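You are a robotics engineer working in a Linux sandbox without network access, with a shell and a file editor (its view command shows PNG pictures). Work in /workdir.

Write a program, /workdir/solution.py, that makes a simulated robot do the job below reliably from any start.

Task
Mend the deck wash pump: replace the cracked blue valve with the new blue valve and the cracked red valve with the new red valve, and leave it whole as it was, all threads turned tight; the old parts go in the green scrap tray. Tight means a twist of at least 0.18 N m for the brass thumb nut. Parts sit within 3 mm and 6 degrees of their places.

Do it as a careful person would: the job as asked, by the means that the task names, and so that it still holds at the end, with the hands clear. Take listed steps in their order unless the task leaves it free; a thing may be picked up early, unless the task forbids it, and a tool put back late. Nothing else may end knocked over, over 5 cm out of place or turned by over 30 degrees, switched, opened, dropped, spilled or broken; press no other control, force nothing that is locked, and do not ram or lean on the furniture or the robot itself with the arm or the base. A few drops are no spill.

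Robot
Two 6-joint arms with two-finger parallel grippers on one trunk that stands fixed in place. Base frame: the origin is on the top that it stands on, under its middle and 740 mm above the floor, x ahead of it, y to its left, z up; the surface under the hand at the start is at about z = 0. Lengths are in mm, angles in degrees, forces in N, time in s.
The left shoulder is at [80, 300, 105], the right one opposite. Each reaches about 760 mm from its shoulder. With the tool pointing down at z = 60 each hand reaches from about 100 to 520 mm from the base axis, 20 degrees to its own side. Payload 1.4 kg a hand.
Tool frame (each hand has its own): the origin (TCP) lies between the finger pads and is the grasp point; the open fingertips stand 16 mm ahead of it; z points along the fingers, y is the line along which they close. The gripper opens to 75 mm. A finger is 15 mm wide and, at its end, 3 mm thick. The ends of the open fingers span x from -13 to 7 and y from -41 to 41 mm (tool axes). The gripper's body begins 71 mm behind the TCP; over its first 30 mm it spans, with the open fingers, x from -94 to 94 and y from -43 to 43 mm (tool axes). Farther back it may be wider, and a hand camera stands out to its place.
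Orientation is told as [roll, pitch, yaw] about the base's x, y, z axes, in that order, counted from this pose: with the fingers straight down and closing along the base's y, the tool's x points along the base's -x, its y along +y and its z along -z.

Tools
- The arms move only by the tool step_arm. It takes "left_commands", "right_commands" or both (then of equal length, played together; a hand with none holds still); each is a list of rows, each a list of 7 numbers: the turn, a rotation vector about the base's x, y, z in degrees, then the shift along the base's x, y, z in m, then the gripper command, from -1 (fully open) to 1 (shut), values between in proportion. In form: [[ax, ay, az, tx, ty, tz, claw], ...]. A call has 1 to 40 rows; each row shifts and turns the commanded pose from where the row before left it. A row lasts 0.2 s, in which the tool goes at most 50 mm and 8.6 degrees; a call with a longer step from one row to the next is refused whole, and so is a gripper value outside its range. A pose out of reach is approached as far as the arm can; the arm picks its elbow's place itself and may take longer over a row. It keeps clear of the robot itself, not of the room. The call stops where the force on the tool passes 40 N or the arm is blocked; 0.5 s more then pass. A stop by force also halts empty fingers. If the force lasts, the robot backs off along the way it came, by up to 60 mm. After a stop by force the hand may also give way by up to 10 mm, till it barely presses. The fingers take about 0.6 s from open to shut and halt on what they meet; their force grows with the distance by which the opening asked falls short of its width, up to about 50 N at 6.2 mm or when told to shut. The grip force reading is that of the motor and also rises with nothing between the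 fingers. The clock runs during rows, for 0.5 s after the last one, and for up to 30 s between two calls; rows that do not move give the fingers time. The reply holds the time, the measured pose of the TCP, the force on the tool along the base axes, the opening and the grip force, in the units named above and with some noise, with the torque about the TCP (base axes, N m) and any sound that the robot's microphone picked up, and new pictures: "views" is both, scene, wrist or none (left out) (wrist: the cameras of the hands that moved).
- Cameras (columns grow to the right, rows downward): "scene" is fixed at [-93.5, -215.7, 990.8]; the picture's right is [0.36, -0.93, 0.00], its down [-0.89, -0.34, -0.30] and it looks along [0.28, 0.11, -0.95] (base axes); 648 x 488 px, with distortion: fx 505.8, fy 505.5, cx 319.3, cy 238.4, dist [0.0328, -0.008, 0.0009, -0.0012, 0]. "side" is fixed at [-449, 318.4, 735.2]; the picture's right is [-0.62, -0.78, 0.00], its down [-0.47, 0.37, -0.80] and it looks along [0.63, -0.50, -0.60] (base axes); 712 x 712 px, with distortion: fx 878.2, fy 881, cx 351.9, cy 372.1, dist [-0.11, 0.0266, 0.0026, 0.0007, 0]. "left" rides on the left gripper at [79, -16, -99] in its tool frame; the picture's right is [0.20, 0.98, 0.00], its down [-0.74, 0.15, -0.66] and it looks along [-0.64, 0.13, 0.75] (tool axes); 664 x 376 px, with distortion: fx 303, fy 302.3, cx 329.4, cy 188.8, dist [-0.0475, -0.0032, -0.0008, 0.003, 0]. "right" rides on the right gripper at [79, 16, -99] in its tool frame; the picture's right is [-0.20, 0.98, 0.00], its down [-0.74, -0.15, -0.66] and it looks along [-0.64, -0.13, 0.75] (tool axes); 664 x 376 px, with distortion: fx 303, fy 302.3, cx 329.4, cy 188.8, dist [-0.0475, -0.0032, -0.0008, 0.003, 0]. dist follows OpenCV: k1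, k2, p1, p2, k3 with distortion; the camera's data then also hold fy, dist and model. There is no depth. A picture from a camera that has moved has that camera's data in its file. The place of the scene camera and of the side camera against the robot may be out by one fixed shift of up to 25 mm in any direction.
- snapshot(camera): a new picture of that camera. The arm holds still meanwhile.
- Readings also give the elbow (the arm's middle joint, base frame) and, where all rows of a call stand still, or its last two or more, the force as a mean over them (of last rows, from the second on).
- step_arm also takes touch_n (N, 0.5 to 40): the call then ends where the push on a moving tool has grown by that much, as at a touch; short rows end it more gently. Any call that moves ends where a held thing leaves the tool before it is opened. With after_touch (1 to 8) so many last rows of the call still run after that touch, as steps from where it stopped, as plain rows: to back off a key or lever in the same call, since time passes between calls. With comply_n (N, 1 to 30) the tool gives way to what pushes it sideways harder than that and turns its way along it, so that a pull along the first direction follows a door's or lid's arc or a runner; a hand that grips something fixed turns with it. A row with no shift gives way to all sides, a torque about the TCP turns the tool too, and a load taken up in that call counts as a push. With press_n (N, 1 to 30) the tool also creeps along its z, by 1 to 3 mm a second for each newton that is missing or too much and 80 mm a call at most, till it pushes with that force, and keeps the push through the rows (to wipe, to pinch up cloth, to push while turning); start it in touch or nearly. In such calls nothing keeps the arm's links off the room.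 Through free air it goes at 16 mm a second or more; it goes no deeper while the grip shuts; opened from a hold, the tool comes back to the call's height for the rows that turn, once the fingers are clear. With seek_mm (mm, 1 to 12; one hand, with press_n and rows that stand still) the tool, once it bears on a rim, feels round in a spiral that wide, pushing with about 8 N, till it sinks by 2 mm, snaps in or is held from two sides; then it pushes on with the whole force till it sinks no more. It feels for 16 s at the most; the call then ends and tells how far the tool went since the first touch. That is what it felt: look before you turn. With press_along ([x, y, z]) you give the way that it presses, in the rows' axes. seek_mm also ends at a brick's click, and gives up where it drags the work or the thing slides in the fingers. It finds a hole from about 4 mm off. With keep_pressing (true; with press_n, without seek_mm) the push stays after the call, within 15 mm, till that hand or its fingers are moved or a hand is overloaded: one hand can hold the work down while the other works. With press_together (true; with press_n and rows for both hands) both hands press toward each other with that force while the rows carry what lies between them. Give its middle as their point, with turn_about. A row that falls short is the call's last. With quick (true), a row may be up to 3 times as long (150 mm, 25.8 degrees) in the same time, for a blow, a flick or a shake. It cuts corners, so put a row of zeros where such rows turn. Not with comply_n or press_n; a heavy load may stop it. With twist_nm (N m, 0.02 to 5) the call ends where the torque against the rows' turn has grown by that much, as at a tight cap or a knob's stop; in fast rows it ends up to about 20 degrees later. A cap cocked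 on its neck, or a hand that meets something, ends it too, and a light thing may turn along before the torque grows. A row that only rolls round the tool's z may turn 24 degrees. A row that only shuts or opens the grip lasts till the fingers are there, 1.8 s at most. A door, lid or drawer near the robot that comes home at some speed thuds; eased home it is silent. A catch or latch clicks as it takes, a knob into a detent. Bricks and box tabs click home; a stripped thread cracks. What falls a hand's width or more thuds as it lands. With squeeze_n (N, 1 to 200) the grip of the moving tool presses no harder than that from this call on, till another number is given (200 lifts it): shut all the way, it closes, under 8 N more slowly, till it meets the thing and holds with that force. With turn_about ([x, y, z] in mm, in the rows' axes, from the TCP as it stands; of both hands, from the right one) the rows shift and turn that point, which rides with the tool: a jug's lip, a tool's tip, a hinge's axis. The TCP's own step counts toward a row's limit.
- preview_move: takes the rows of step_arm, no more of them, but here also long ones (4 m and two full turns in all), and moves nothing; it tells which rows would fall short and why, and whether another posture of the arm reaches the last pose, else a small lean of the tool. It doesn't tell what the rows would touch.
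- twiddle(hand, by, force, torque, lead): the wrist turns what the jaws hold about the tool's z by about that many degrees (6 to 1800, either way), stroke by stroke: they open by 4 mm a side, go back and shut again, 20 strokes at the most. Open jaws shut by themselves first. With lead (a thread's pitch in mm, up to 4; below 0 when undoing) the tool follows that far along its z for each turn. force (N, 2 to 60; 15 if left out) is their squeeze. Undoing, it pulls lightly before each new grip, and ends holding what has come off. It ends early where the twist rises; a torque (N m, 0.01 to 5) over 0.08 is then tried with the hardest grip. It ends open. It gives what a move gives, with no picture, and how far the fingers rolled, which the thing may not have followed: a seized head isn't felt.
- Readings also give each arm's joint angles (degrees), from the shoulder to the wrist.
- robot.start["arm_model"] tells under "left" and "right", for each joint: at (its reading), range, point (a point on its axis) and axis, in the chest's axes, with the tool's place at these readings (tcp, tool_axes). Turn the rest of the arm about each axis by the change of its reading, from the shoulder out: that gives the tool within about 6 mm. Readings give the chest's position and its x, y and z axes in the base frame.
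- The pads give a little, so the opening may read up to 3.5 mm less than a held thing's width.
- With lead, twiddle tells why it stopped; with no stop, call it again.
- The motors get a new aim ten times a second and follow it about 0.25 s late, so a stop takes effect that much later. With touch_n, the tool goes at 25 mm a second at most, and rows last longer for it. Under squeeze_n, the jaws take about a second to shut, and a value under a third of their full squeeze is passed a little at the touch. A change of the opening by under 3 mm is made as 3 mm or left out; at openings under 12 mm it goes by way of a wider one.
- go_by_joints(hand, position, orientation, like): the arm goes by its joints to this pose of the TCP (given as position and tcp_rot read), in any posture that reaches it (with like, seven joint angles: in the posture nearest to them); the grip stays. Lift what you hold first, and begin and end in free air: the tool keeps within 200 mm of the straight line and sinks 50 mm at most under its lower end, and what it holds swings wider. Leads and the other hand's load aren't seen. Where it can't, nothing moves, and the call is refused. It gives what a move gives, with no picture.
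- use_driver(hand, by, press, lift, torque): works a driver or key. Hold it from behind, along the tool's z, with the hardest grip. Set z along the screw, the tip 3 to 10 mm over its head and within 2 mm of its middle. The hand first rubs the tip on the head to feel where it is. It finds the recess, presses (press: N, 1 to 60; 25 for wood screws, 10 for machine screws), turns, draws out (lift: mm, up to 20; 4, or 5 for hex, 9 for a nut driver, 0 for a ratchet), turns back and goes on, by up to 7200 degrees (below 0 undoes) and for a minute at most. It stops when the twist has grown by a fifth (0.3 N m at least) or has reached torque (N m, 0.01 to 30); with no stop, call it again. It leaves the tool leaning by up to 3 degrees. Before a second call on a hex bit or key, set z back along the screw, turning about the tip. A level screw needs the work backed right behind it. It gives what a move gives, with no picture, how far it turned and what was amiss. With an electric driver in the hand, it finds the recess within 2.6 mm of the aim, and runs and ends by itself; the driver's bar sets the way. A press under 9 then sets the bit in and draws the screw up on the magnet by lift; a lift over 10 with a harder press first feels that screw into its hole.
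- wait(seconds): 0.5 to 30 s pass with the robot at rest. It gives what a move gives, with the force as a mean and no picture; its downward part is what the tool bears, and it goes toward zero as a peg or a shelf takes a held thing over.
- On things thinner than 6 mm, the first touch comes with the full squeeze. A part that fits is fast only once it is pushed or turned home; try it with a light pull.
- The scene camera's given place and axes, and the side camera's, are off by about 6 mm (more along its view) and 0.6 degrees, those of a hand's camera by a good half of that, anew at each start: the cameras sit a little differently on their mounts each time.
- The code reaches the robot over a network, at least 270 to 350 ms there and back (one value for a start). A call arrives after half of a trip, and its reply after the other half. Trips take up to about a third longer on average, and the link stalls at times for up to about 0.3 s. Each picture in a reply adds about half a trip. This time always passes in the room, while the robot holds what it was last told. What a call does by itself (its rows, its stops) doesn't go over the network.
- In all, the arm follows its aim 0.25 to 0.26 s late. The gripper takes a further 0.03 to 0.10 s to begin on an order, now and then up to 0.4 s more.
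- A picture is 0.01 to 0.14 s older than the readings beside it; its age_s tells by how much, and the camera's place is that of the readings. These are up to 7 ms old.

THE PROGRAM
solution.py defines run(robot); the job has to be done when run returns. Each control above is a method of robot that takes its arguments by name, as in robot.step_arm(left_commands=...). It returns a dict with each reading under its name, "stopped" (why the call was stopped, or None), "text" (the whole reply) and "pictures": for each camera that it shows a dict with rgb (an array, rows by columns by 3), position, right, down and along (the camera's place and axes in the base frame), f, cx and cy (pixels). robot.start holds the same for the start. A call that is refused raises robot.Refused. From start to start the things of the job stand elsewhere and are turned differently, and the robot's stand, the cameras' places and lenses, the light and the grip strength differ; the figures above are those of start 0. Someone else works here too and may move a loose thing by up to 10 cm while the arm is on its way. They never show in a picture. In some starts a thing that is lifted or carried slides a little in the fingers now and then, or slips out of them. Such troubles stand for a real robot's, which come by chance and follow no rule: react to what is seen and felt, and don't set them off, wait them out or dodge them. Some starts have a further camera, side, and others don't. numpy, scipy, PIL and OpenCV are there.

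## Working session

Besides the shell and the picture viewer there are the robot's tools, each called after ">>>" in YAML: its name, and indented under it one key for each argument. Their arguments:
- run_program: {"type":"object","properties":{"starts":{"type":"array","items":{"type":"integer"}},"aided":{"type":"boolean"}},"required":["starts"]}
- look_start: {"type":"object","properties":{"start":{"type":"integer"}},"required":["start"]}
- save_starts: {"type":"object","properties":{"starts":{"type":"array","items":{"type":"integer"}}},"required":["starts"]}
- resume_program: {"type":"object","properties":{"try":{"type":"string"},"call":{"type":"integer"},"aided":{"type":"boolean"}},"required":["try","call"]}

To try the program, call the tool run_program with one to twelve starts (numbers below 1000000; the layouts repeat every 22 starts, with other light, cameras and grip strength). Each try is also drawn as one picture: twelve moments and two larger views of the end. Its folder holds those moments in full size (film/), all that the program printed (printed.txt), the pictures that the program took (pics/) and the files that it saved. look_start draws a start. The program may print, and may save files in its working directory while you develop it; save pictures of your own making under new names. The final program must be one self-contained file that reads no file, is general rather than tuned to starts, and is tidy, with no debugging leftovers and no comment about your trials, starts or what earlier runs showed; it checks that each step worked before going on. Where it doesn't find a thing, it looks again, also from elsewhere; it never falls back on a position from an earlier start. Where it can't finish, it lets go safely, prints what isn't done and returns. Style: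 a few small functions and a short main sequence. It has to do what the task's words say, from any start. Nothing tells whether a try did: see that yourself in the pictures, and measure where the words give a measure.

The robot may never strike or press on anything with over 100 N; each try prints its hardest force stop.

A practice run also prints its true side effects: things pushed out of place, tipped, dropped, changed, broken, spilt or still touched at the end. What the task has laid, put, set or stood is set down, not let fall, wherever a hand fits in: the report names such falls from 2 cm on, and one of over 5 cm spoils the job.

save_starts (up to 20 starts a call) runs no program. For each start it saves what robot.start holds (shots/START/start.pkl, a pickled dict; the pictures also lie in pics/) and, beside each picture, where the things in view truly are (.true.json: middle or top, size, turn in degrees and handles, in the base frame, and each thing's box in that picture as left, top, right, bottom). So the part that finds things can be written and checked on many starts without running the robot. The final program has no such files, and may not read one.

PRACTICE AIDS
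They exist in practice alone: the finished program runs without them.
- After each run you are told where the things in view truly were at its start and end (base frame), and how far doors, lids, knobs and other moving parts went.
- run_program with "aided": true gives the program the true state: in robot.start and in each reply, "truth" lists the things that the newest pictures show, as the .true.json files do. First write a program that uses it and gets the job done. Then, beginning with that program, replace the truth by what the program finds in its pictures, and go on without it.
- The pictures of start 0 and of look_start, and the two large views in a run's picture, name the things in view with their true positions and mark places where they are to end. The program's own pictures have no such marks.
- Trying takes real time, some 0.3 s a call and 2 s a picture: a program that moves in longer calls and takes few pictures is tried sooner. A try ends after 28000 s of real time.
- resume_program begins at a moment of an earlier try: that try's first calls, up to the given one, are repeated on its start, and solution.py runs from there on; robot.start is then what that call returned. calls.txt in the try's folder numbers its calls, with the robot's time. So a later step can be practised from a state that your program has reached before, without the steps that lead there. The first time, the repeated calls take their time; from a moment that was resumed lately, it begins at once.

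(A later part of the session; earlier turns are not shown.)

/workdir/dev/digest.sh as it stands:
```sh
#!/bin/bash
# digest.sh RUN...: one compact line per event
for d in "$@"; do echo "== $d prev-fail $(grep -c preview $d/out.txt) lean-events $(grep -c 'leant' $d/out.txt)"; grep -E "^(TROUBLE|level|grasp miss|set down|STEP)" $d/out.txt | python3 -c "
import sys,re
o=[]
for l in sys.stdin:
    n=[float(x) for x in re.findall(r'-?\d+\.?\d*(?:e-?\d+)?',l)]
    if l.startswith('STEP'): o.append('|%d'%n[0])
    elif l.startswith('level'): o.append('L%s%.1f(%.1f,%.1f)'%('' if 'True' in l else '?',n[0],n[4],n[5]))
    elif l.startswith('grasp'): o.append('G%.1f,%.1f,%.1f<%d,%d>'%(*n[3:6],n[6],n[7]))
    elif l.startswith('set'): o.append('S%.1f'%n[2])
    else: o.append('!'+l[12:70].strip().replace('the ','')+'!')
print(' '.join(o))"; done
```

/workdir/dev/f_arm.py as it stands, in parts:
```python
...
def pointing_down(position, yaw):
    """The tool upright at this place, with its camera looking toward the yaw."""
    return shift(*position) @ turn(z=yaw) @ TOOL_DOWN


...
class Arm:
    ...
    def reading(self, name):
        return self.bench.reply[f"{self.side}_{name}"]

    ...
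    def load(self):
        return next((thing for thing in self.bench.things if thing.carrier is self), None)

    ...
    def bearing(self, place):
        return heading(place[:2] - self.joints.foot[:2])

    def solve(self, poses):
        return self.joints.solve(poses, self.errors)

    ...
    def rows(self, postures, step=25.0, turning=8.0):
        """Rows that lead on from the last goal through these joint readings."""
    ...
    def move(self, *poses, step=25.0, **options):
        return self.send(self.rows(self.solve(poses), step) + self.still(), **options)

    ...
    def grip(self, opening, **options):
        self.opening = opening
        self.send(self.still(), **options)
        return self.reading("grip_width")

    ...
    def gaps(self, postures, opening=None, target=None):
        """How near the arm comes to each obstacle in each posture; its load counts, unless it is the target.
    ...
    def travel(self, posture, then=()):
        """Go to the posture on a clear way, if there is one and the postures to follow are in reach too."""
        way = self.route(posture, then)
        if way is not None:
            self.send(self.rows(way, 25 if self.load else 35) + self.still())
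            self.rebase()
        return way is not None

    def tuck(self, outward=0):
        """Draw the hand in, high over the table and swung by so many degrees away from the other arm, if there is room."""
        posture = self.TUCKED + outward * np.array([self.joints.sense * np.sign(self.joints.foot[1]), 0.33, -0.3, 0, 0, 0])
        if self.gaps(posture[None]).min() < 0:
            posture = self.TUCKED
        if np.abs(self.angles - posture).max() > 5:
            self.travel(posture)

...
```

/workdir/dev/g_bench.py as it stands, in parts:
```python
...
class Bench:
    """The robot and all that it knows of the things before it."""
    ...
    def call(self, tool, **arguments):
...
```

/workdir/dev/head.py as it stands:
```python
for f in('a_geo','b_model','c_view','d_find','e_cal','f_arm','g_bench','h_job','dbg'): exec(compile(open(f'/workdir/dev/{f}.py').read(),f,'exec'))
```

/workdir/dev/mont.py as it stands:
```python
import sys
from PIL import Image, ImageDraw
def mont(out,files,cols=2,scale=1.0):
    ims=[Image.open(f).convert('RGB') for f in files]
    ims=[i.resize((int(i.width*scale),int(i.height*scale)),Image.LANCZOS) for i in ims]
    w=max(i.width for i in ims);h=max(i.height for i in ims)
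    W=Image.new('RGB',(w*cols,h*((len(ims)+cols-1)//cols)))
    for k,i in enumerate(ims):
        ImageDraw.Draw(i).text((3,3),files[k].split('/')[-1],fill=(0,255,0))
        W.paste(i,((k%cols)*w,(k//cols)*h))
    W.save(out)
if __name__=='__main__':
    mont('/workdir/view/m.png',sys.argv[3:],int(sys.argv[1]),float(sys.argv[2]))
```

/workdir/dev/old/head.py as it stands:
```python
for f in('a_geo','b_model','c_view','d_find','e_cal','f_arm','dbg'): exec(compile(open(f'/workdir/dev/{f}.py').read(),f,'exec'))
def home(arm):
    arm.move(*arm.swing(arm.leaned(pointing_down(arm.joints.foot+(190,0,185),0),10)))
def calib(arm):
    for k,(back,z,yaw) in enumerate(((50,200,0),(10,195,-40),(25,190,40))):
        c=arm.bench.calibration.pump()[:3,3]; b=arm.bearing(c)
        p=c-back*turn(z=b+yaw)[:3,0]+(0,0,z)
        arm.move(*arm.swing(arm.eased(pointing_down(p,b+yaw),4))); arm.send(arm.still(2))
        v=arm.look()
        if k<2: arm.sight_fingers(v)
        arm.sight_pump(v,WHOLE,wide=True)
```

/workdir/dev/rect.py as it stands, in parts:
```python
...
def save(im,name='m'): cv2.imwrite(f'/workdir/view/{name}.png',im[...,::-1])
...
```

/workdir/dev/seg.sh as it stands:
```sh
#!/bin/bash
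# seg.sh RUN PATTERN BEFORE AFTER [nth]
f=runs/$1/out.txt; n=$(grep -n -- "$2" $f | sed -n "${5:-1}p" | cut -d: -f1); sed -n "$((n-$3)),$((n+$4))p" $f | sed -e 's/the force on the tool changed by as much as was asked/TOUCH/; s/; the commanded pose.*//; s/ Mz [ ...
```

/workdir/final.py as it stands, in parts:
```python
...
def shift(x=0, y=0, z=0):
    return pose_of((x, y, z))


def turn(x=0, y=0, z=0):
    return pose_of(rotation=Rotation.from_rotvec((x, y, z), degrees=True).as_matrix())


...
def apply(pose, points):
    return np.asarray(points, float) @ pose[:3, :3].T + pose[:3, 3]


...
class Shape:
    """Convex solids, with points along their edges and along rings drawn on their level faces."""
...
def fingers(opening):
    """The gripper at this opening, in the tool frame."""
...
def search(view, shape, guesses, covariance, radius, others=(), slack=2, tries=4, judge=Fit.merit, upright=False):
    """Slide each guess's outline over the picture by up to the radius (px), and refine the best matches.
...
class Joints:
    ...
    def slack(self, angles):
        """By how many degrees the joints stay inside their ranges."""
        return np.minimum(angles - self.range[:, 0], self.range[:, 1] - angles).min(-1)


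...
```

>>> run_program:
  starts: [55,57,19,77,74,78]
  aided: true

```text
start 55: the program ran to its end; ended at 1014 s after 1361 calls; force stops 1, the hardest at 40 N; side effects: none; picture: runs/026_start55/film.png
truly, at the start (base frame, mm): deck wash pump middle [156.0, -46.0, 65.0], turned -103.0 degrees; new blue valve middle [49.0, -79.0, 13.0], turned -100.0 degrees; new red valve middle [87.0, -175.0, 13.0], turned -128.0 degrees; black pump head middle [158.0, -47.0, 120.0], turned -103.0 degrees; brass thumb nut middle [171.0, 10.0, 130.0], turned -103.0 degrees; brass thumb nut middle [146.0, -103.0, 130.0], turned -103.0 degrees; green scrap tray top [221.0, -246.0, 4.0], turned 77.0 degrees; green scrap tray middle [221.0, -246.0, 13.0], turned -103.0 degrees; brown plug middle [342.0, -523.0, 7.0], turned 0.0 degrees; purple plug middle [256.0, -523.0, 7.0], turned 0.0 degrees; orange plug middle [299.0, -547.0, 7.0], turned 0.0 degrees; pump leaflet middle [503.0, 7.0, 133.0], turned -98.0 degrees; grey plug middle [213.0, -547.0, 7.0], turned 0.0 degrees
truly, at the end (base frame, mm): deck wash pump middle [156.0, -39.0, 65.0], turned -102.0 degrees; new blue valve middle [339.0, -269.0, 13.0], turned 127.0 degrees; new red valve middle [87.0, -175.0, 13.0], turned -128.0 degrees; black pump head middle [158.0, -39.0, 120.0], turned -102.0 degrees; brass thumb nut middle [170.0, 17.0, 130.0], turned -102.0 degrees; brass thumb nut middle [146.0, -96.0, 130.0], turned -102.0 degrees; green scrap tray top [221.0, -246.0, 4.0], turned 77.0 degrees; green scrap tray middle [221.0, -246.0, 13.0], turned -103.0 degrees; purple plug middle [256.0, -523.0, 7.0], turned 0.0 degrees; grey plug middle [213.0, -547.0, 7.0], turned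 0.0 degrees; brown plug middle [342.0, -523.0, 7.0], turned 0.0 degrees; orange plug middle [299.0, -547.0, 7.0], turned 0.0 degrees; pump leaflet middle [503.0, 7.0, 133.0], turned -98.0 degrees
FAILED step 3 ark
  File "h_job", line 64, in pick
  File "f_arm", line 261, in approach
<run_path>.OutOfReach: the left hand finds no way in for the new red valve

start 57: the program ran to its end; ended at 193 s after 92 calls; force stops 0; side effects: none; picture: runs/026_start57/film.png
truly, at the start (base frame, mm): deck wash pump middle [163.0, -40.0, 65.0], turned -110.0 degrees; new blue valve middle [49.0, -168.0, 13.0], turned -68.0 degrees; new red valve middle [40.0, -70.0, 13.0], turned -122.0 degrees; black pump head middle [165.0, -41.0, 120.0], turned -110.0 degrees; brass thumb nut middle [186.0, 13.0, 130.0], turned -110.0 degrees; brass thumb nut middle [145.0, -95.0, 130.0], turned -110.0 degrees; green scrap tray top [217.0, -242.0, 4.0], turned 84.0 degrees; green scrap tray middle [217.0, -242.0, 13.0], turned -96.0 degrees; brown plug middle [342.0, -523.0, 7.0], turned 0.0 degrees; purple plug middle [256.0, -523.0, 7.0], turned 0.0 degrees; orange plug middle [299.0, -547.0, 7.0], turned 0.0 degrees; grey plug middle [213.0, -547.0, 7.0], turned 0.0 degrees; pump leaflet middle [449.0, -40.0, 133.0], turned -97.0 degrees
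truly, at the end (base frame, mm): deck wash pump middle [163.0, -40.0, 65.0], turned -110.0 degrees; new blue valve middle [270.0, -129.0, 13.0], turned -98.0 degrees; new red valve middle [291.0, -51.0, 13.0], turned -47.0 degrees; black pump head middle [165.0, -41.0, 120.0], turned -110.0 degrees; brass thumb nut middle [186.0, 13.0, 130.0], turned -110.0 degrees; brass thumb nut middle [145.0, -95.0, 130.0], turned -110.0 degrees; green scrap tray top [217.0, -242.0, 4.0], turned 84.0 degrees; green scrap tray middle [217.0, -242.0, 13.0], turned -96.0 degrees; purple plug middle [256.0, -523.0, 7.0], turned 0.0 degrees; grey plug middle [213.0, -547.0, 7.0], turned 0.0 degrees; brown plug middle [342.0, -523.0, 7.0], turned 0.0 degrees; orange plug middle [299.0, -547.0, 7.0], turned 0.0 degrees; pump leaflet middle [449.0, -40.0, 133.0], turned -97.0 degrees
done

start 19: the program ran to its end; ended at 273 s after 129 calls; force stops 0; side effects: none; picture: runs/026_start19/film.png
truly, at the start (base frame, mm): deck wash pump middle [151.0, -48.0, 65.0], turned -73.0 degrees; new blue valve middle [-61.0, -136.0, 13.0], turned -109.0 degrees; new red valve middle [46.0, -176.0, 13.0], turned -67.0 degrees; black pump head middle [154.0, -47.0, 120.0], turned -73.0 degrees; brass thumb nut middle [137.0, 8.0, 130.0], turned -73.0 degrees; brass thumb nut middle [171.0, -103.0, 130.0], turned -73.0 degrees; green scrap tray top [181.0, -258.0, 4.0], turned 74.0 degrees; green scrap tray middle [181.0, -258.0, 13.0], turned -106.0 degrees; brown plug middle [292.0, -523.0, 7.0], turned 0.0 degrees; pump leaflet middle [408.0, 0.0, 133.0], turned -93.0 degrees; orange plug middle [249.0, -547.0, 7.0], turned 0.0 degrees; purple plug middle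 [206.0, -523.0, 7.0], turned 0.0 degrees; grey plug middle [163.0, -547.0, 7.0], turned 0.0 degrees
truly, at the end (base frame, mm): deck wash pump middle [151.0, -48.0, 65.0], turned -73.0 degrees; new blue valve middle [302.0, -288.0, 13.0], turned 55.0 degrees; new red valve middle [380.0, -298.0, 13.0], turned -137.0 degrees; black pump head middle [154.0, -47.0, 120.0], turned -73.0 degrees; brass thumb nut middle [137.0, 8.0, 130.0], turned -73.0 degrees; brass thumb nut middle [171.0, -103.0, 130.0], turned -73.0 degrees; green scrap tray top [181.0, -258.0, 4.0], turned 74.0 degrees; green scrap tray middle [181.0, -258.0, 13.0], turned -106.0 degrees; purple plug middle [206.0, -523.0, 7.0], turned 0.0 degrees; brown plug middle [292.0, -523.0, 7.0], turned 0.0 degrees; orange plug middle [249.0, -547.0, 7.0], turned 0.0 degrees; grey plug middle [163.0, -547.0, 7.0], turned 0.0 degrees; pump leaflet middle [408.0, 0.0, 133.0], turned -93.0 degrees
done

start 77: the program ran to its end; ended at 390 s after 273 calls; force stops 0; side effects: none; picture: runs/026_start77/film.png
truly, at the start (base frame, mm): deck wash pump middle [156.0, -46.0, 65.0], turned -103.0 degrees; new blue valve middle [49.0, -79.0, 13.0], turned -100.0 degrees; new red valve middle [87.0, -175.0, 13.0], turned -128.0 degrees; black pump head middle [158.0, -47.0, 120.0], turned -103.0 degrees; brass thumb nut middle [171.0, 10.0, 130.0], turned -103.0 degrees; brass thumb nut middle [146.0, -103.0, 130.0], turned -103.0 degrees; green scrap tray top [221.0, -246.0, 4.0], turned 77.0 degrees; green scrap tray middle [221.0, -246.0, 13.0], turned -103.0 degrees; brown plug middle [342.0, -523.0, 7.0], turned 0.0 degrees; purple plug middle [256.0, -523.0, 7.0],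 turned 0.0 degrees; orange plug middle [299.0, -547.0, 7.0], turned 0.0 degrees; pump leaflet middle [503.0, 7.0, 133.0], turned -98.0 degrees; grey plug middle [213.0, -547.0, 7.0], turned 0.0 degrees
truly, at the end (base frame, mm): deck wash pump middle [156.0, -46.0, 65.0], turned -103.0 degrees; new blue valve middle [364.0, -278.0, 13.0], turned -144.0 degrees; new red valve middle [270.0, -139.0, 13.0], turned -66.0 degrees; black pump head middle [158.0, -46.0, 120.0], turned -102.0 degrees; brass thumb nut middle [171.0, 10.0, 130.0], turned -103.0 degrees; brass thumb nut middle [145.0, -103.0, 130.0], turned -103.0 degrees; green scrap tray top [221.0, -246.0, 4.0], turned 77.0 degrees; green scrap tray middle [221.0, -246.0, 13.0], turned -103.0 degrees; purple plug middle [256.0, -523.0, 7.0], turned 0.0 degrees; grey plug middle [213.0, -547.0, 7.0], turned 0.0 degrees; brown plug middle [342.0, -523.0, 7.0], turned 0.0 degrees; orange plug middle [299.0, -547.0, 7.0], turned 0.0 degrees; pump leaflet middle [503.0, 7.0, 133.0], turned -98.0 degrees
done

start 74: the program ran to its end; ended at 216 s after 104 calls; force stops 0; side effects: none; picture: runs/026_start74/film.png
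truly, at the start (base frame, mm): deck wash pump middle [186.0, -39.0, 65.0], turned -67.0 degrees; new blue valve middle [61.0, -87.0, 13.0], turned -63.0 degrees; new red valve middle [99.0, -190.0, 13.0], turned -87.0 degrees; black pump head middle [189.0, -38.0, 120.0], turned -67.0 degrees; brass thumb nut middle [166.0, 16.0, 130.0], turned -67.0 degrees; brass thumb nut middle [212.0, -91.0, 130.0], turned -67.0 degrees; green scrap tray top [250.0, -219.0, 4.0], turned 102.0 degrees; green scrap tray middle [250.0, -219.0, 13.0], turned -78.0 degrees; brown plug middle [342.0, -523.0, 7.0], turned 0.0 degrees; purple plug middle [256.0, -523.0, 7.0], turned 0.0 degrees; orange plug middle [299.0, -547.0, 7.0], turned 0.0 degrees; pump leaflet middle [452.0, 35.0, 133.0], turned -88.0 degrees; grey plug middle [213.0, -547.0, 7.0], turned 0.0 degrees
truly, at the end (base frame, mm): deck wash pump middle [186.0, -39.0, 65.0], turned -67.0 degrees; new blue valve middle [302.0, -327.0, 13.0], turned -136.0 degrees; new red valve middle [381.0, -309.0, 13.0], turned -103.0 degrees; black pump head middle [189.0, -38.0, 120.0], turned -67.0 degrees; brass thumb nut middle [166.0, 16.0, 130.0], turned -67.0 degrees; brass thumb nut middle [212.0, -91.0, 130.0], turned -67.0 degrees; green scrap tray top [250.0, -219.0, 4.0], turned 102.0 degrees; green scrap tray middle [250.0, -219.0, 13.0], turned -78.0 degrees; purple plug middle [256.0, -523.0, 7.0], turned 0.0 degrees; grey plug middle [213.0, -547.0, 7.0], turned 0.0 degrees; brown plug middle [342.0, -523.0, 7.0], turned 0.0 degrees; orange plug middle [299.0, -547.0, 7.0], turned 0.0 degrees; pump leaflet middle [452.0, 35.0, 133.0], turned -88.0 degrees
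done

start 78: the program ran to its end; ended at 312 s after 154 calls; force stops 0; side effects: none; picture: runs/026_start78/film.png
truly, at the start (base frame, mm): deck wash pump middle [154.0, -37.0, 65.0], turned -85.0 degrees; new blue valve middle [-1.0, -150.0, 13.0], turned -121.0 degrees; new red valve middle [75.0, -167.0, 13.0], turned -63.0 degrees; black pump head middle [157.0, -37.0, 120.0], turned -85.0 degrees; brass thumb nut middle [152.0, 21.0, 130.0], turned -85.0 degrees; brass thumb nut middle [162.0, -95.0, 130.0], turned -85.0 degrees; green scrap tray top [177.0, -218.0, 4.0], turned 92.0 degrees; pump leaflet middle [377.0, 48.0, 133.0], turned -84.0 degrees; green scrap tray middle [177.0, -218.0, 13.0], turned -88.0 degrees; brown plug middle [292.0, -523.0, 7.0], turned 0.0 degrees; orange plug middle [249.0, -547.0, 7.0], turned 0.0 degrees; purple plug middle [206.0, -523.0, 7.0], turned 0.0 degrees; grey plug middle [163.0, -547.0, 7.0], turned 0.0 degrees
truly, at the end (base frame, mm): deck wash pump middle [154.0, -37.0, 65.0], turned -85.0 degrees; new blue valve middle [321.0, -137.0, 13.0], turned 152.0 degrees; new red valve middle [309.0, -71.0, 13.0], turned -112.0 degrees; black pump head middle [157.0, -37.0, 120.0], turned -85.0 degrees; brass thumb nut middle [152.0, 21.0, 130.0], turned -85.0 degrees; brass thumb nut middle [162.0, -95.0, 130.0], turned -85.0 degrees; green scrap tray top [177.0, -218.0, 4.0], turned 92.0 degrees; pump leaflet middle [331.0, 252.0, 20.0], turned -12.0 degrees; green scrap tray middle [177.0, -218.0, 13.0], turned -88.0 degrees; purple plug middle [206.0, -523.0, 7.0], turned 0.0 degrees; brown plug middle [292.0, -523.0, 7.0], turned 0.0 degrees; orange plug middle [249.0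, -547.0, 7.0], turned 0.0 degrees; grey plug middle [163.0, -547.0, 7.0], turned 0.0 degrees
done
```

```bash
cd /workdir && bash dev/digest.sh runs/026_*
```

```text
== runs/026_start19 prev-fail 0 lean-events 0
|0 |1 |2 L0.5(-0.7,0.4) G0.1,-0.1,-0.5<0,0> S-1.9 |3 !ped in row 12 (right hand): force on tool changed! !ped in row 12 (right hand): force on tool changed! L0.6(0.0,-0.1) G-0.3,1.0,-0.8<0,8> S-2.5
== runs/026_start55 prev-fail 1230 lean-events 0
|0 |1 |2 L?-2.6(-0.8,0.7) !fingers do not feel new blue valve where it seems to b! L0.7(1.6,1.1) G-0.7,-0.8,0.1<24,7> S-3.6 |3 !ped in row 6 (right hand): force on tool passed it! !right hand finds no way in for new red valve! !left hand is held up on its way! !left hand finds no way in for new red valve! !right hand finds no way in for new red valve! !left hand finds no way in for new red valve! !right hand finds no way in for new red valve! !left hand finds no way in for new red valve! !right hand finds no way in for new red valve! !left hand finds no way in for new red valve!
== runs/026_start57 prev-fail 4 lean-events 0
|0 |1 |2 L1.4(0.3,0.3) G0.0,0.2,-1.4<-12,0> S-0.4 |3 L1.5(1.4,0.5) G-1.4,1.3,-0.6<-24,7> S-4.7
== runs/026_start74 prev-fail 0 lean-events 0
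|0 |1 |2 L-0.2(0.2,1.1) G-1.2,-0.8,-0.6<12,0> S-3.1 |3 !right hand is held up on its way! L0.3(-0.3,0.4) G-0.5,0.0,-1.1<0,0> S-3.3
== runs/026_start77 prev-fail 145 lean-events 0
|0 |1 |2 L0.9(0.1,0.7) G-0.3,0.4,-0.7<35,0> S-4.7 |3 !new red valve is not where it was! L?-4.5(1.6,1.5) !fingers do not feel new red valve where it seems to be! !new red valve is not where it was! L-2.3(1.3,0.1) G0.2,-0.2,-0.9<12,-8> S-3.1
== runs/026_start78 prev-fail 8 lean-events 0
|0 !left hand's camera does not make out pump! !left hand's camera does not make out pump! !left hand's camera does not make out pump! !left hand's camera does not make out pump! |1 |2 !new blue valve is not where it was! L1.9(-0.1,0.3) G-0.2,-0.6,-1.3<35,7> S-3.7 |3 L0.1(0.6,-1.0) G-0.8,-0.3,-0.4<0,-8> S-4.8
```

View /workdir/runs/026_start78/film.png

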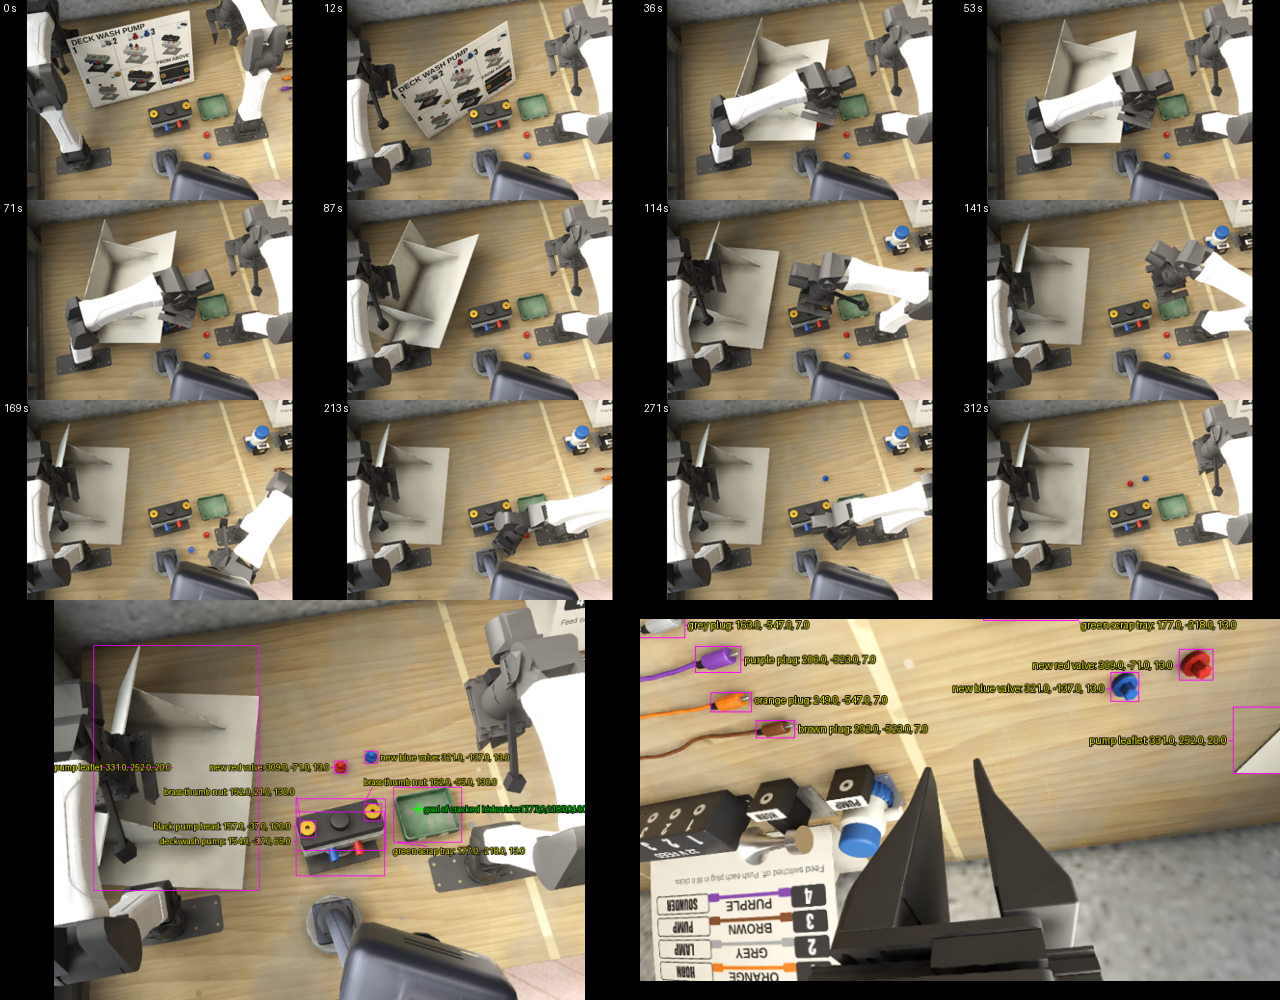

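```bash
cd /workdir && grep -v "fingers 0" runs/026_start78/out.txt | head -24 | cut -c1-140; grep leaflet runs/026_start78/out.txt | cut -c1-100
```

```text
KEEP 0 at call 0 t 0.0 real 0 cpu 1
STEP 0 get_bearings 
  #2 step l 12  t3.8 p[232.3, 300.7, 195.8] F[2.3, 1.0, 0.6] Mz 0.09 w75.0 
  #4 step r 12  t7.3 p[229.3, -299.3, 195.3] F[0.5, 1.0, 0.8] Mz -0.02 w75.0 
TROUBLE the left hand's camera does not make out the pump
  #7 step r 1  t12.2 p[229.2, -299.3, 195.2] F[1.1, 0.4, 0.5] Mz -0.01 w75.0 
TROUBLE the left hand's camera does not make out the pump
  #10 step r 1  t17.0 p[229.2, -299.3, 195.2] F[1.1, 1.2, 0.2] Mz 0.0 w75.0 
TROUBLE the left hand's camera does not make out the pump
  #13 step r 1  t21.8 p[229.1, -299.3, 195.2] F[1.5, -0.1, 1.1] Mz 0.0 w75.0 
  #17 step l 21  t29.9 p[135.4, 10.7, 209.2] F[-0.5, 5.3, 0.7] Mz -0.15 w74.8 
[d002 #18] pump left 0.11 17 [ -5.75  11.49  -9.04 187.05   5.88 -38.2 ]
  #20 step l 7  t35.6 p[156.9, -41.7, 199.5] F[0.9, 0.1, 1.6] Mz -0.08 w75.0 
[d004 #21] pump left 0.12 50 [ -8.55  -4.08 -14.77 160.53 -78.2    0.28]
  #23 step l 13  t42.1 p[127.1, -39.9, 198.1] F[-0.8, 2.8, -0.7] Mz -0.02 w75.0 
[d006 #24] pump left 0.24 142 [ -1.28  -0.66  -1.14   0.39 -13.01  -0.69]
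  #26 step l 7  t47.6 p[139.4, -10.3, 208.1] F[0.2, -1.0, 1.2] Mz 0.02 w75.0 
[d008 #27] pump left 0.30 65 [  7.37   5.05 -15.19 160.18  92.22 -14.71]
  #29 step l 7  t53.0 p[155.3, -29.3, 200.1] F[0.3, -1.5, 1.7] Mz 0.01 w75.0 
[d010 #30] pump left 0.22 56 [   8.91    3.84  -17.86   63.73 -148.62  -15.21]
  #32 step l 16  t60.1 p[129.5, -34.8, 199.7] F[-0.4, -0.9, 0.0] Mz -0.02 w75.0 
[d012 #33] pump left 0.27 164 [ -1.28  -0.61  -1.04   1.35 -14.02  -0.55]
  #35 step l 7  t65.4 p[138.1, -7.8, 208.2] F[0.1, -1.3, 1.2] Mz -0.01 w75.0 
[d014 #36] pump left 0.22 66 [  6.2    3.48 -18.4  132.75  81.69 -21.59]
leaflet [  0.     0.    15.   383.5  178.01   0.  ]
```

```bash
cd /workdir && f() { W=150 bash dev/seg.sh "$@" | grep -v "preview" ; }; f 026_start55 "passed it" 7 1; echo; f 026_start19 "TROUBLE" 5 0;  f 026_start19 "TROUBLE" 3 0 2; echo; f 026_start74 "TROUBLE" 5 0; echo;  f 026_start55 "held up" 5 0;
```

```text
  #202 step r 13  t268.2 p[98.6, -186.0, 108.6] F[0.0, 1.1, 0.1] w20.7 
  #203 step r 2  t269.5 p[97.7, -183.0, 108.9] F[0.3, 0.3, -0.6] w20.7 
[d045 #204] new red valve 0.45 39 col 0.96 t0 d [-6.89  4.45  1.63] true [87.0, -175.0, 13.0] y-128 t0 err [-0.4 -0.   1.1]
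  #205 step r 6  t272.3 p[91.5, -180.5, 67.7] F[-0.9, -1.0, 0.0] w20.7 stops so far: 1, the hardest at 40 N | stopped in row 6 (right hand): the force
  #206 wait r 0 {'seconds': 1} t274.2 p[91.6, -180.4, 67.7] F[-0.2, -0.8, 0.2] w20.7 stops so far: 1, the hardest at 40 N

[d032 #78] new red valve 0.51 43 col 0.94 t0 d [-0.77 -0.61  0.5 ] true [46.0, -176.0, 13.0] y-67 t0 err [0.2 5.7 3. ]
  #80 step r 2  t168.0 p[14.0, -153.8, 49.1] F[-0.7, 1.0, 0.7] w20.8 
  #81 step r 2  t169.3 p[14.1, -153.9, 49.1] F[-0.4, 1.7, 0.6] w20.8 
  #82 step r 13 {'touch_n': 6} t172.5 p[12.6, -151.5, 27.5] F[0.3, -0.2, 2.9] w20.8 stopped in row 12 (right hand): TOUCH (hand on the robot's body)
  #83 wait r 0 {'seconds': 1} t174.3 p[12.6, -151.5, 27.5] F[0.1, 1.1, 2.0] w20.8 
TROUBLE stopped in row 12 (right hand): TOUCH (hand on the robot's body)
  #97 step r 2  t203.2 p[18.2, -149.4, 53.4] F[0.2, 0.0, -0.1] w20.8 
  #98 step r 13 {'touch_n': 6} t206.5 p[17.7, -144.6, 30.1] F[-0.1, 0.6, 1.9] w20.8 stopped in row 12 (right hand): TOUCH (hand on the robot's body)
  #99 wait r 0 {'seconds': 1} t208.4 p[17.6, -144.5, 30.2] F[1.2, 1.2, 1.8] w20.8 
TROUBLE stopped in row 12 (right hand): TOUCH (hand on the robot's body)

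  #70 step r 2  t149.2 p[105.3, -183.5, 106.0] F[-0.2, 0.5, 1.1] w21.4 
[d024 #71] new red valve 0.45 36 col 0.93 t0 d [-0.08 -4.42  1.62] true [99.0, -190.0, 13.0] y-87 t0 err [4.4 1.8 1.1]
  #72 step r 6  t151.8 p[103.9, -186.3, 68.4] F[0.5, 0.7, 1.0] w21.4 right hand out of reach: row 5 (row 5: the arm would meet the robot's body; short
  #73 step r 3  t152.8 p[103.9, -186.3, 68.3] F[1.0, 0.6, 1.0] w21.4 right hand out of reach: row 1 (row 1: the arm would meet the robot's body; short
  #74 step r 3  t153.8 p[103.9, -186.4, 68.3] F[0.9, 0.5, 1.0] w21.4 right hand out of reach: row 1 (row 1: the arm would meet the robot's body; short
TROUBLE the right hand is held up on its way

  #436 step l 2  t424.4 p[83.1, -176.8, 95.7] F[0.1, 0.5, 0.2] w21.4 stops so far: 1, the hardest at 40 N
[d046 #437] new red valve 0.48 46 col 0.97 t0 d [ 3.93 -1.24 -0.61] true [87.0, -175.0, 13.0] y-128 t0 err [ 3.5 -1.3  0.5]
  #438 step l 4  t426.7 p[86.1, -177.4, 74.1] F[-0.6, -0.2, 0.8] w21.4 left hand out of reach: row 3 (row 3: the arm would meet the robot's body; shor
  #439 step l 2  t427.8 p[86.2, -177.3, 73.5] F[-0.2, 0.0, 0.5] w21.4 left hand out of reach: row 1 (row 1: the arm would meet the robot's body; short
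  #440 step l 2  t428.8 p[86.2, -177.3, 73.4] F[-0.6, 0.7, -0.2] w21.4 left hand out of reach: row 1 (row 1: the arm would meet the robot's body; shor
TROUBLE the left hand is held up on its way
```

```bash
cd /workdir && grep -A0 "#205 " runs/026_start55/out.txt | cut -c100-500; grep -n "^  #20[0-9] \|^  #21[0-2] " runs/026_start55/out.txt | grep -v preview | cut -c1-90 | tail -4; python dev/mont.py 2 0.5 runs/026_start55/dbg/d045.jpg runs/026_start19/dbg/d032.jpg; grep -n "\"20[3-6]\|^20[3-6]" runs/026_start55/calls.txt | cut -c1-200
```

```text
e hardest at 40 N | stopped in row 6 (right hand): the force on the tool passed its limit at 40 N (the readings are from after the stop); the commanded pose is now the measured one
221:  #205 step r 6  t272.3 p[91.5, -180.5, 67.7] F[-0.9, -1.0, 0.0] Mz -0.04 w20.7 stops 
222:  #206 wait r 0 {'seconds': 1} t274.2 p[91.6, -180.4, 67.7] F[-0.2, -0.8, 0.2] Mz -0.0
224:  #207 step r 1  t275.5 p[93.2, -180.7, 67.4] F[0.6, -3.3, 2.4] Mz -0.46 w41.1 stops s
225:  #208 step r 7  t277.8 p[92.1, -179.5, 107.7] F[0.5, -0.7, -0.7] Mz -0.03 w41.5 stops
203:203 269.5 s step_arm
204:204 269.9 s snapshot
205:205 272.3 s step_arm
206:206 274.2 s wait
```

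View /workdir/view/m.png

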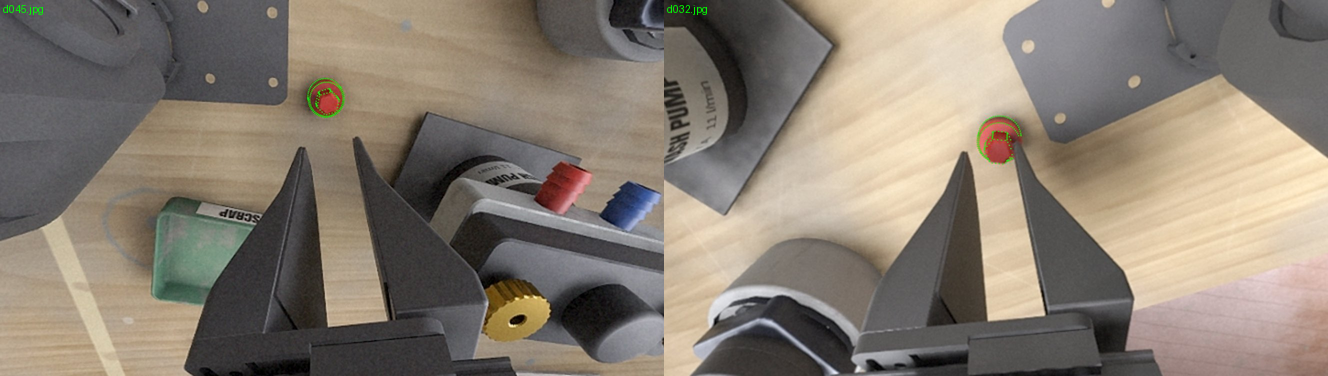

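```bash
cd /workdir && cat > dev/x_carve.py <<'EOF'
import re
def carve(robot,seed):
    b=Bench(robot); Z=np.zeros(18); out=[]; rng=np.random.default_rng(seed); arm=b.right
    for a in b.arms: a.grip(0); a.move(shift(y=np.sign(a.joints.foot[1])*30)@a.pose); a.tuck(8)
    b.left.travel(b.left.TUCKED+(0,25,-22,0,0,0))
    for Y,home in((-200,(110,-110,230)),(200,(150,90,230))):
      arm.travel(arm.joints.solve([pointing_down(home,arm.bearing(np.array(home,float)))@turn(y=0 if Y<0 else -20)],Z)[0])
      BOX=Shape([],plain=[box((24,96),(Y,2*Y),(0,66))])
      for opening,count in((21,330),(60,130)):
        arm.grip(opening); sk=np.vstack([fingers(opening).skin,WRIST.skin]); sk=sk[sk[:,2]>-150]; n=0
        while n<count:
            R=turn(z=rng.uniform(0,360))@TOOL_DOWN@turn(y=rng.uniform(-50,50))@turn(x=rng.uniform(-35,35))
            corner=np.array([rng.choice([24,96,96,60]),Y,66.]); p=sk[rng.integers(len(sk))]
            if rng.random()<.5: p=np.array([rng.uniform(-95,95),rng.uniform(-45,45),rng.uniform(-110,-50)])
            d=np.array([np.sign(corner[0]-60)*rng.random(),-np.sign(Y)*rng.random(),rng.random()]); d/=norm(d)
            E=shift(*corner-apply(R,p))@R; line=np.array([shift(*d*k)@E for k in range(0,130,10)])
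            g=BOX.gaps(sk@line[:,:3,:3].transpose(0,2,1)+line[:,None,:3,3])[0]; k=np.argmax(g>32)
            if g[k]<=32: continue
            S=line[k]; q=arm.joints.solve([shift(z=max(150-S[2,3],10))@S,S,shift(*-d*30)@S],Z)
            if arm.joints.slack(q).min()<0: continue
            g=arm.goal; rows=arm.rows(np.vstack([np.linspace(arm.angles,q[0],5)[1:],q[1:2]]),999,999); arm.goal=g
            rows.append([0,0,0,*map(float,-d*.06),arm.claw])
            try: t=b.call('preview_move',**{arm.side+'_commands':rows})['text']
            except Trouble: continue
            m=re.search(r'short: row ([\d, ]*)\(row (\d+): ([^;]*)',t); s=re.search(r'short by ([\d.]+) mm and ([\d.]+)',t); n+=1
            out.append((Y,arm.reading('grip_width'),S,d,m and int(m[2])-len(rows),m and m[3],s and (float(s[1]),float(s[2]))))
        pickle.dump(out,open('carve.pkl','wb'))
EOF
cat > solution.py <<'EOF'
exec(open('/workdir/dev/head.py').read()); exec(open('/workdir/dev/x_carve.py').read())
def run(robot):
    carve(robot,int(os.getcwd().split('start')[-1]))
EOF
```

```text
(no output)
```

>>> run_program:
  starts: [78,1,4]
  aided: true

```text
start 78: the program ran to its end; ended at 289 s after 934 calls; force stops 0; side effects: none; picture: runs/027_start78/film.png
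truly, at the start (base frame, mm): deck wash pump middle [154.0, -37.0, 65.0], turned -85.0 degrees; new blue valve middle [-1.0, -150.0, 13.0], turned -121.0 degrees; new red valve middle [75.0, -167.0, 13.0], turned -63.0 degrees; black pump head middle [157.0, -37.0, 120.0], turned -85.0 degrees; brass thumb nut middle [152.0, 21.0, 130.0], turned -85.0 degrees; brass thumb nut middle [162.0, -95.0, 130.0], turned -85.0 degrees; green scrap tray top [177.0, -218.0, 4.0], turned 92.0 degrees; pump leaflet middle [377.0, 48.0, 133.0], turned -84.0 degrees; green scrap tray middle [177.0, -218.0, 13.0], turned -88.0 degrees; brown plug middle [292.0, -523.0, 7.0], turned 0.0 degrees; orange plug middle [249.0, -547.0, 7.0], turned 0.0 degrees; purple plug middle [206.0, -523.0, 7.0], turned 0.0 degrees; grey plug middle [163.0, -547.0, 7.0], turned 0.0 degrees
truly, at the end (base frame, mm): deck wash pump middle [154.0, -37.0, 65.0], turned -85.0 degrees; new blue valve middle [-1.0, -150.0, 13.0], turned -121.0 degrees; new red valve middle [75.0, -167.0, 13.0], turned -63.0 degrees; black pump head middle [157.0, -37.0, 120.0], turned -85.0 degrees; brass thumb nut middle [152.0, 21.0, 130.0], turned -85.0 degrees; brass thumb nut middle [162.0, -95.0, 130.0], turned -85.0 degrees; green scrap tray top [177.0, -218.0, 4.0], turned 92.0 degrees; green scrap tray middle [177.0, -218.0, 13.0], turned -88.0 degrees; purple plug middle [206.0, -523.0, 7.0], turned 0.0 degrees; brown plug middle [292.0, -523.0, 7.0], turned 0.0 degrees; pump leaflet middle [377.0, 48.0, 133.0], turned -84.0 degrees; orange plug middle [249.0, -547.0, 7.0], turned 0.0 degrees; grey plug middle [163.0, -547.0, 7.0], turned 0.0 degrees

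start 1: the program ran to its end; ended at 328 s after 934 calls; force stops 0; side effects: none; picture: runs/027_start1/film.png
truly, at the start (base frame, mm): deck wash pump middle [164.0, -21.0, 65.0], turned -89.0 degrees; new blue valve middle [55.0, -108.0, 13.0], turned -88.0 degrees; new red valve middle [166.0, -163.0, 13.0], turned -82.0 degrees; black pump head middle [166.0, -21.0, 120.0], turned -89.0 degrees; brass thumb nut middle [165.0, 37.0, 130.0], turned -89.0 degrees; brass thumb nut middle [168.0, -79.0, 130.0], turned -89.0 degrees; green scrap tray top [203.0, -257.0, 4.0], turned 86.0 degrees; green scrap tray middle [203.0, -257.0, 13.0], turned -94.0 degrees; brown plug middle [342.0, -523.0, 7.0], turned 0.0 degrees; purple plug middle [256.0, -523.0, 7.0], turned 0.0 degrees; orange plug middle [299.0, -547.0, 7.0], turned 0.0 degrees; pump leaflet middle [497.0, -9.0, 133.0], turned -94.0 degrees; grey plug middle [213.0, -547.0, 7.0], turned 0.0 degrees
truly, at the end (base frame, mm): deck wash pump middle [164.0, -21.0, 65.0], turned -89.0 degrees; new blue valve middle [55.0, -108.0, 13.0], turned -88.0 degrees; new red valve middle [166.0, -163.0, 13.0], turned -82.0 degrees; black pump head middle [166.0, -21.0, 120.0], turned -89.0 degrees; brass thumb nut middle [165.0, 37.0, 130.0], turned -89.0 degrees; brass thumb nut middle [168.0, -79.0, 130.0], turned -89.0 degrees; green scrap tray top [203.0, -257.0, 4.0], turned 86.0 degrees; green scrap tray middle [203.0, -257.0, 13.0], turned -94.0 degrees; purple plug middle [256.0, -523.0, 7.0], turned 0.0 degrees; grey plug middle [213.0, -547.0, 7.0], turned 0.0 degrees; brown plug middle [342.0, -523.0, 7.0], turned 0.0 degrees; orange plug middle [299.0, -547.0, 7.0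], turned 0.0 degrees; pump leaflet middle [497.0, -9.0, 133.0], turned -94.0 degrees

start 4: the program ran to its end; ended at 321 s after 934 calls; force stops 0; side effects: none; picture: runs/027_start4/film.png
truly, at the start (base frame, mm): deck wash pump middle [168.0, -39.0, 65.0], turned -84.0 degrees; new blue valve middle [176.0, -230.0, 13.0], turned -76.0 degrees; new red valve middle [127.0, -169.0, 13.0], turned -83.0 degrees; black pump head middle [170.0, -39.0, 120.0], turned -84.0 degrees; brass thumb nut middle [165.0, 19.0, 130.0], turned -84.0 degrees; brass thumb nut middle [176.0, -96.0, 130.0], turned -84.0 degrees; green scrap tray top [296.0, -231.0, 4.0], turned 86.0 degrees; green scrap tray middle [296.0, -231.0, 13.0], turned -94.0 degrees; brown plug middle [342.0, -523.0, 7.0], turned 0.0 degrees; purple plug middle [256.0, -523.0, 7.0], turned 0.0 degrees; orange plug middle [299.0, -547.0, 7.0], turned 0.0 degrees; pump leaflet middle [501.0, -89.0, 133.0], turned -99.0 degrees; grey plug middle [213.0, -547.0, 7.0], turned 0.0 degrees
truly, at the end (base frame, mm): deck wash pump middle [168.0, -39.0, 65.0], turned -84.0 degrees; new blue valve middle [176.0, -230.0, 13.0], turned -76.0 degrees; new red valve middle [127.0, -169.0, 13.0], turned -83.0 degrees; black pump head middle [170.0, -39.0, 120.0], turned -84.0 degrees; brass thumb nut middle [165.0, 19.0, 130.0], turned -84.0 degrees; brass thumb nut middle [176.0, -96.0, 130.0], turned -84.0 degrees; green scrap tray top [296.0, -231.0, 4.0], turned 86.0 degrees; green scrap tray middle [296.0, -231.0, 13.0], turned -94.0 degrees; purple plug middle [256.0, -523.0, 7.0], turned 0.0 degrees; grey plug middle [213.0, -547.0, 7.0], turned 0.0 degrees; brown plug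 middle [342.0, -523.0, 7.0], turned 0.0 degrees; orange plug middle [299.0, -547.0, 7.0], turned 0.0 degrees; pump leaflet middle [501.0, -89.0, 133.0], turned -99.0 degrees
```

```bash
cd /workdir && cat > dev/t_carve.py <<'EOF'
import os,sys,glob; os.makedirs('/tmp/off',exist_ok=True); os.chdir('/tmp/off'); exec(open('/workdir/dev/head.py').read())
O=[o for f in glob.glob('/workdir/runs/027*/carve.pkl') for o in pickle.load(open(f,'rb'))]
D=[(Y,w,shift(*-d*(60-s[0]))@S,why) for Y,w,S,d,row,why,s in O if row==0 and s[1]<1]+[(Y,w,shift(*-d*60)@S,None) for Y,w,S,d,row,why,s in O if row is None]
def dist(p,Y): return norm(np.maximum(np.maximum(np.array([24,min(Y,2*Y),0])-p,p-np.array([96,max(Y,2*Y),66])),0),axis=-1)
if __name__=='__main__':
    print(Counter((o[0],round(o[1],-1),o[4],o[5] and o[5][-5:]) for o in O if o[4] in(0,None)),len(D))
    xs,ys,zs=np.arange(-120,121,2.),np.arange(-80,81,2.),np.arange(-150,31,2.); V=np.stack(np.meshgrid(xs,ys,zs,indexing='ij'),-1).astype(np.float32); rows=[]
    for w in(21,60):
        C=np.full(V.shape[:3],99,np.float32)
        for Y,ww,T,why in D:
            if abs(ww-w)<4: T=T.astype(np.float32); C=np.minimum(C,dist(V@T[:3,:3].T+T[:3,3],Y))
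        np.save(f'/tmp/off/carve{w}.npy',C)
EOF
time python dev/t_carve.py && cat > dev/t_carve2.py <<'EOF'
__name__='x'; exec(open('/workdir/dev/t_carve.py').read())
xs,ys,zs=np.arange(-120,121,2.),np.arange(-80,81,2.),np.arange(-150,31,2.); rows=[]
for w,Z in((21,(10,-10,-30,-44)),(21,(-54,-60,-66,-74)),(21,(-84,-96,-110,-130)),(60,(-30,-54,-66,-84))):
    C=np.load(f'/tmp/off/carve{w}.npy'); row=[]; P=np.stack(np.meshgrid(xs,ys,indexing='ij'),-1).reshape(-1,2)
    for z in Z:
        c=C[:,:,list(zs).index(z)].T; im=np.dstack([np.where(c>9.5,90,np.where(c>5,200,255))]*3).astype(np.uint8)
        p=np.c_[P,np.full(len(P),z)][:,None]; ins=(np.min(fingers(w).gaps(p)+WRIST.gaps(p),0)<=0.5).reshape(len(xs),-1).T.astype(np.uint8)
        im=cv2.resize(im,None,fx=3,fy=3,interpolation=cv2.INTER_NEAREST); cv2.drawContours(im,cv2.findContours(cv2.resize(ins,None,fx=3,fy=3,interpolation=cv2.INTER_NEAREST),cv2.RETR_LIST,cv2.CHAIN_APPROX_NONE)[0],-1,(0,0,255),1)
        for x in range(-100,101,20):
            for y in range(-60,61,20): cv2.circle(im,(int((x+121)*1.5),int((y+81)*1.5)),2 if x==y==0 else 1,(0,170,0),-1)
        cv2.putText(im,f'w{w} z{z}',(3,14),0,.5,(255,0,0)); im[-1]=im[:,-1]=0; row.append(im)
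    rows.append(np.hstack(row))
cv2.imwrite('/workdir/view/m.png',np.vstack(rows))
EOF
python dev/t_carve2.py
```

```text
Counter({(-200, 20.0, 0, ' body'): 494, (200, 20.0, 0, ' body'): 454, (-200, 20.0, None, None): 341, (-200, 60.0, 0, ' body'): 214, (200, 20.0, None, None): 214, (200, 60.0, 0, ' body'): 169, (-200, 60.0, None, None): 97, (200, 20.0, 0, 'r arm'): 95, (200, 60.0, None, None): 73, (200, 60.0, 0, 'r arm'): 48, (-200, 20.0, 0, 'lder)'): 15, (-200, 60.0, 0, 'lder)'): 5, (200, 20.0, 0, 'lder)'): 3, (200, 60.0, 0, 'lder)'): 1}) 2221
real	1m32.199s
user	1m17.732s
sys	0m14.621s
```

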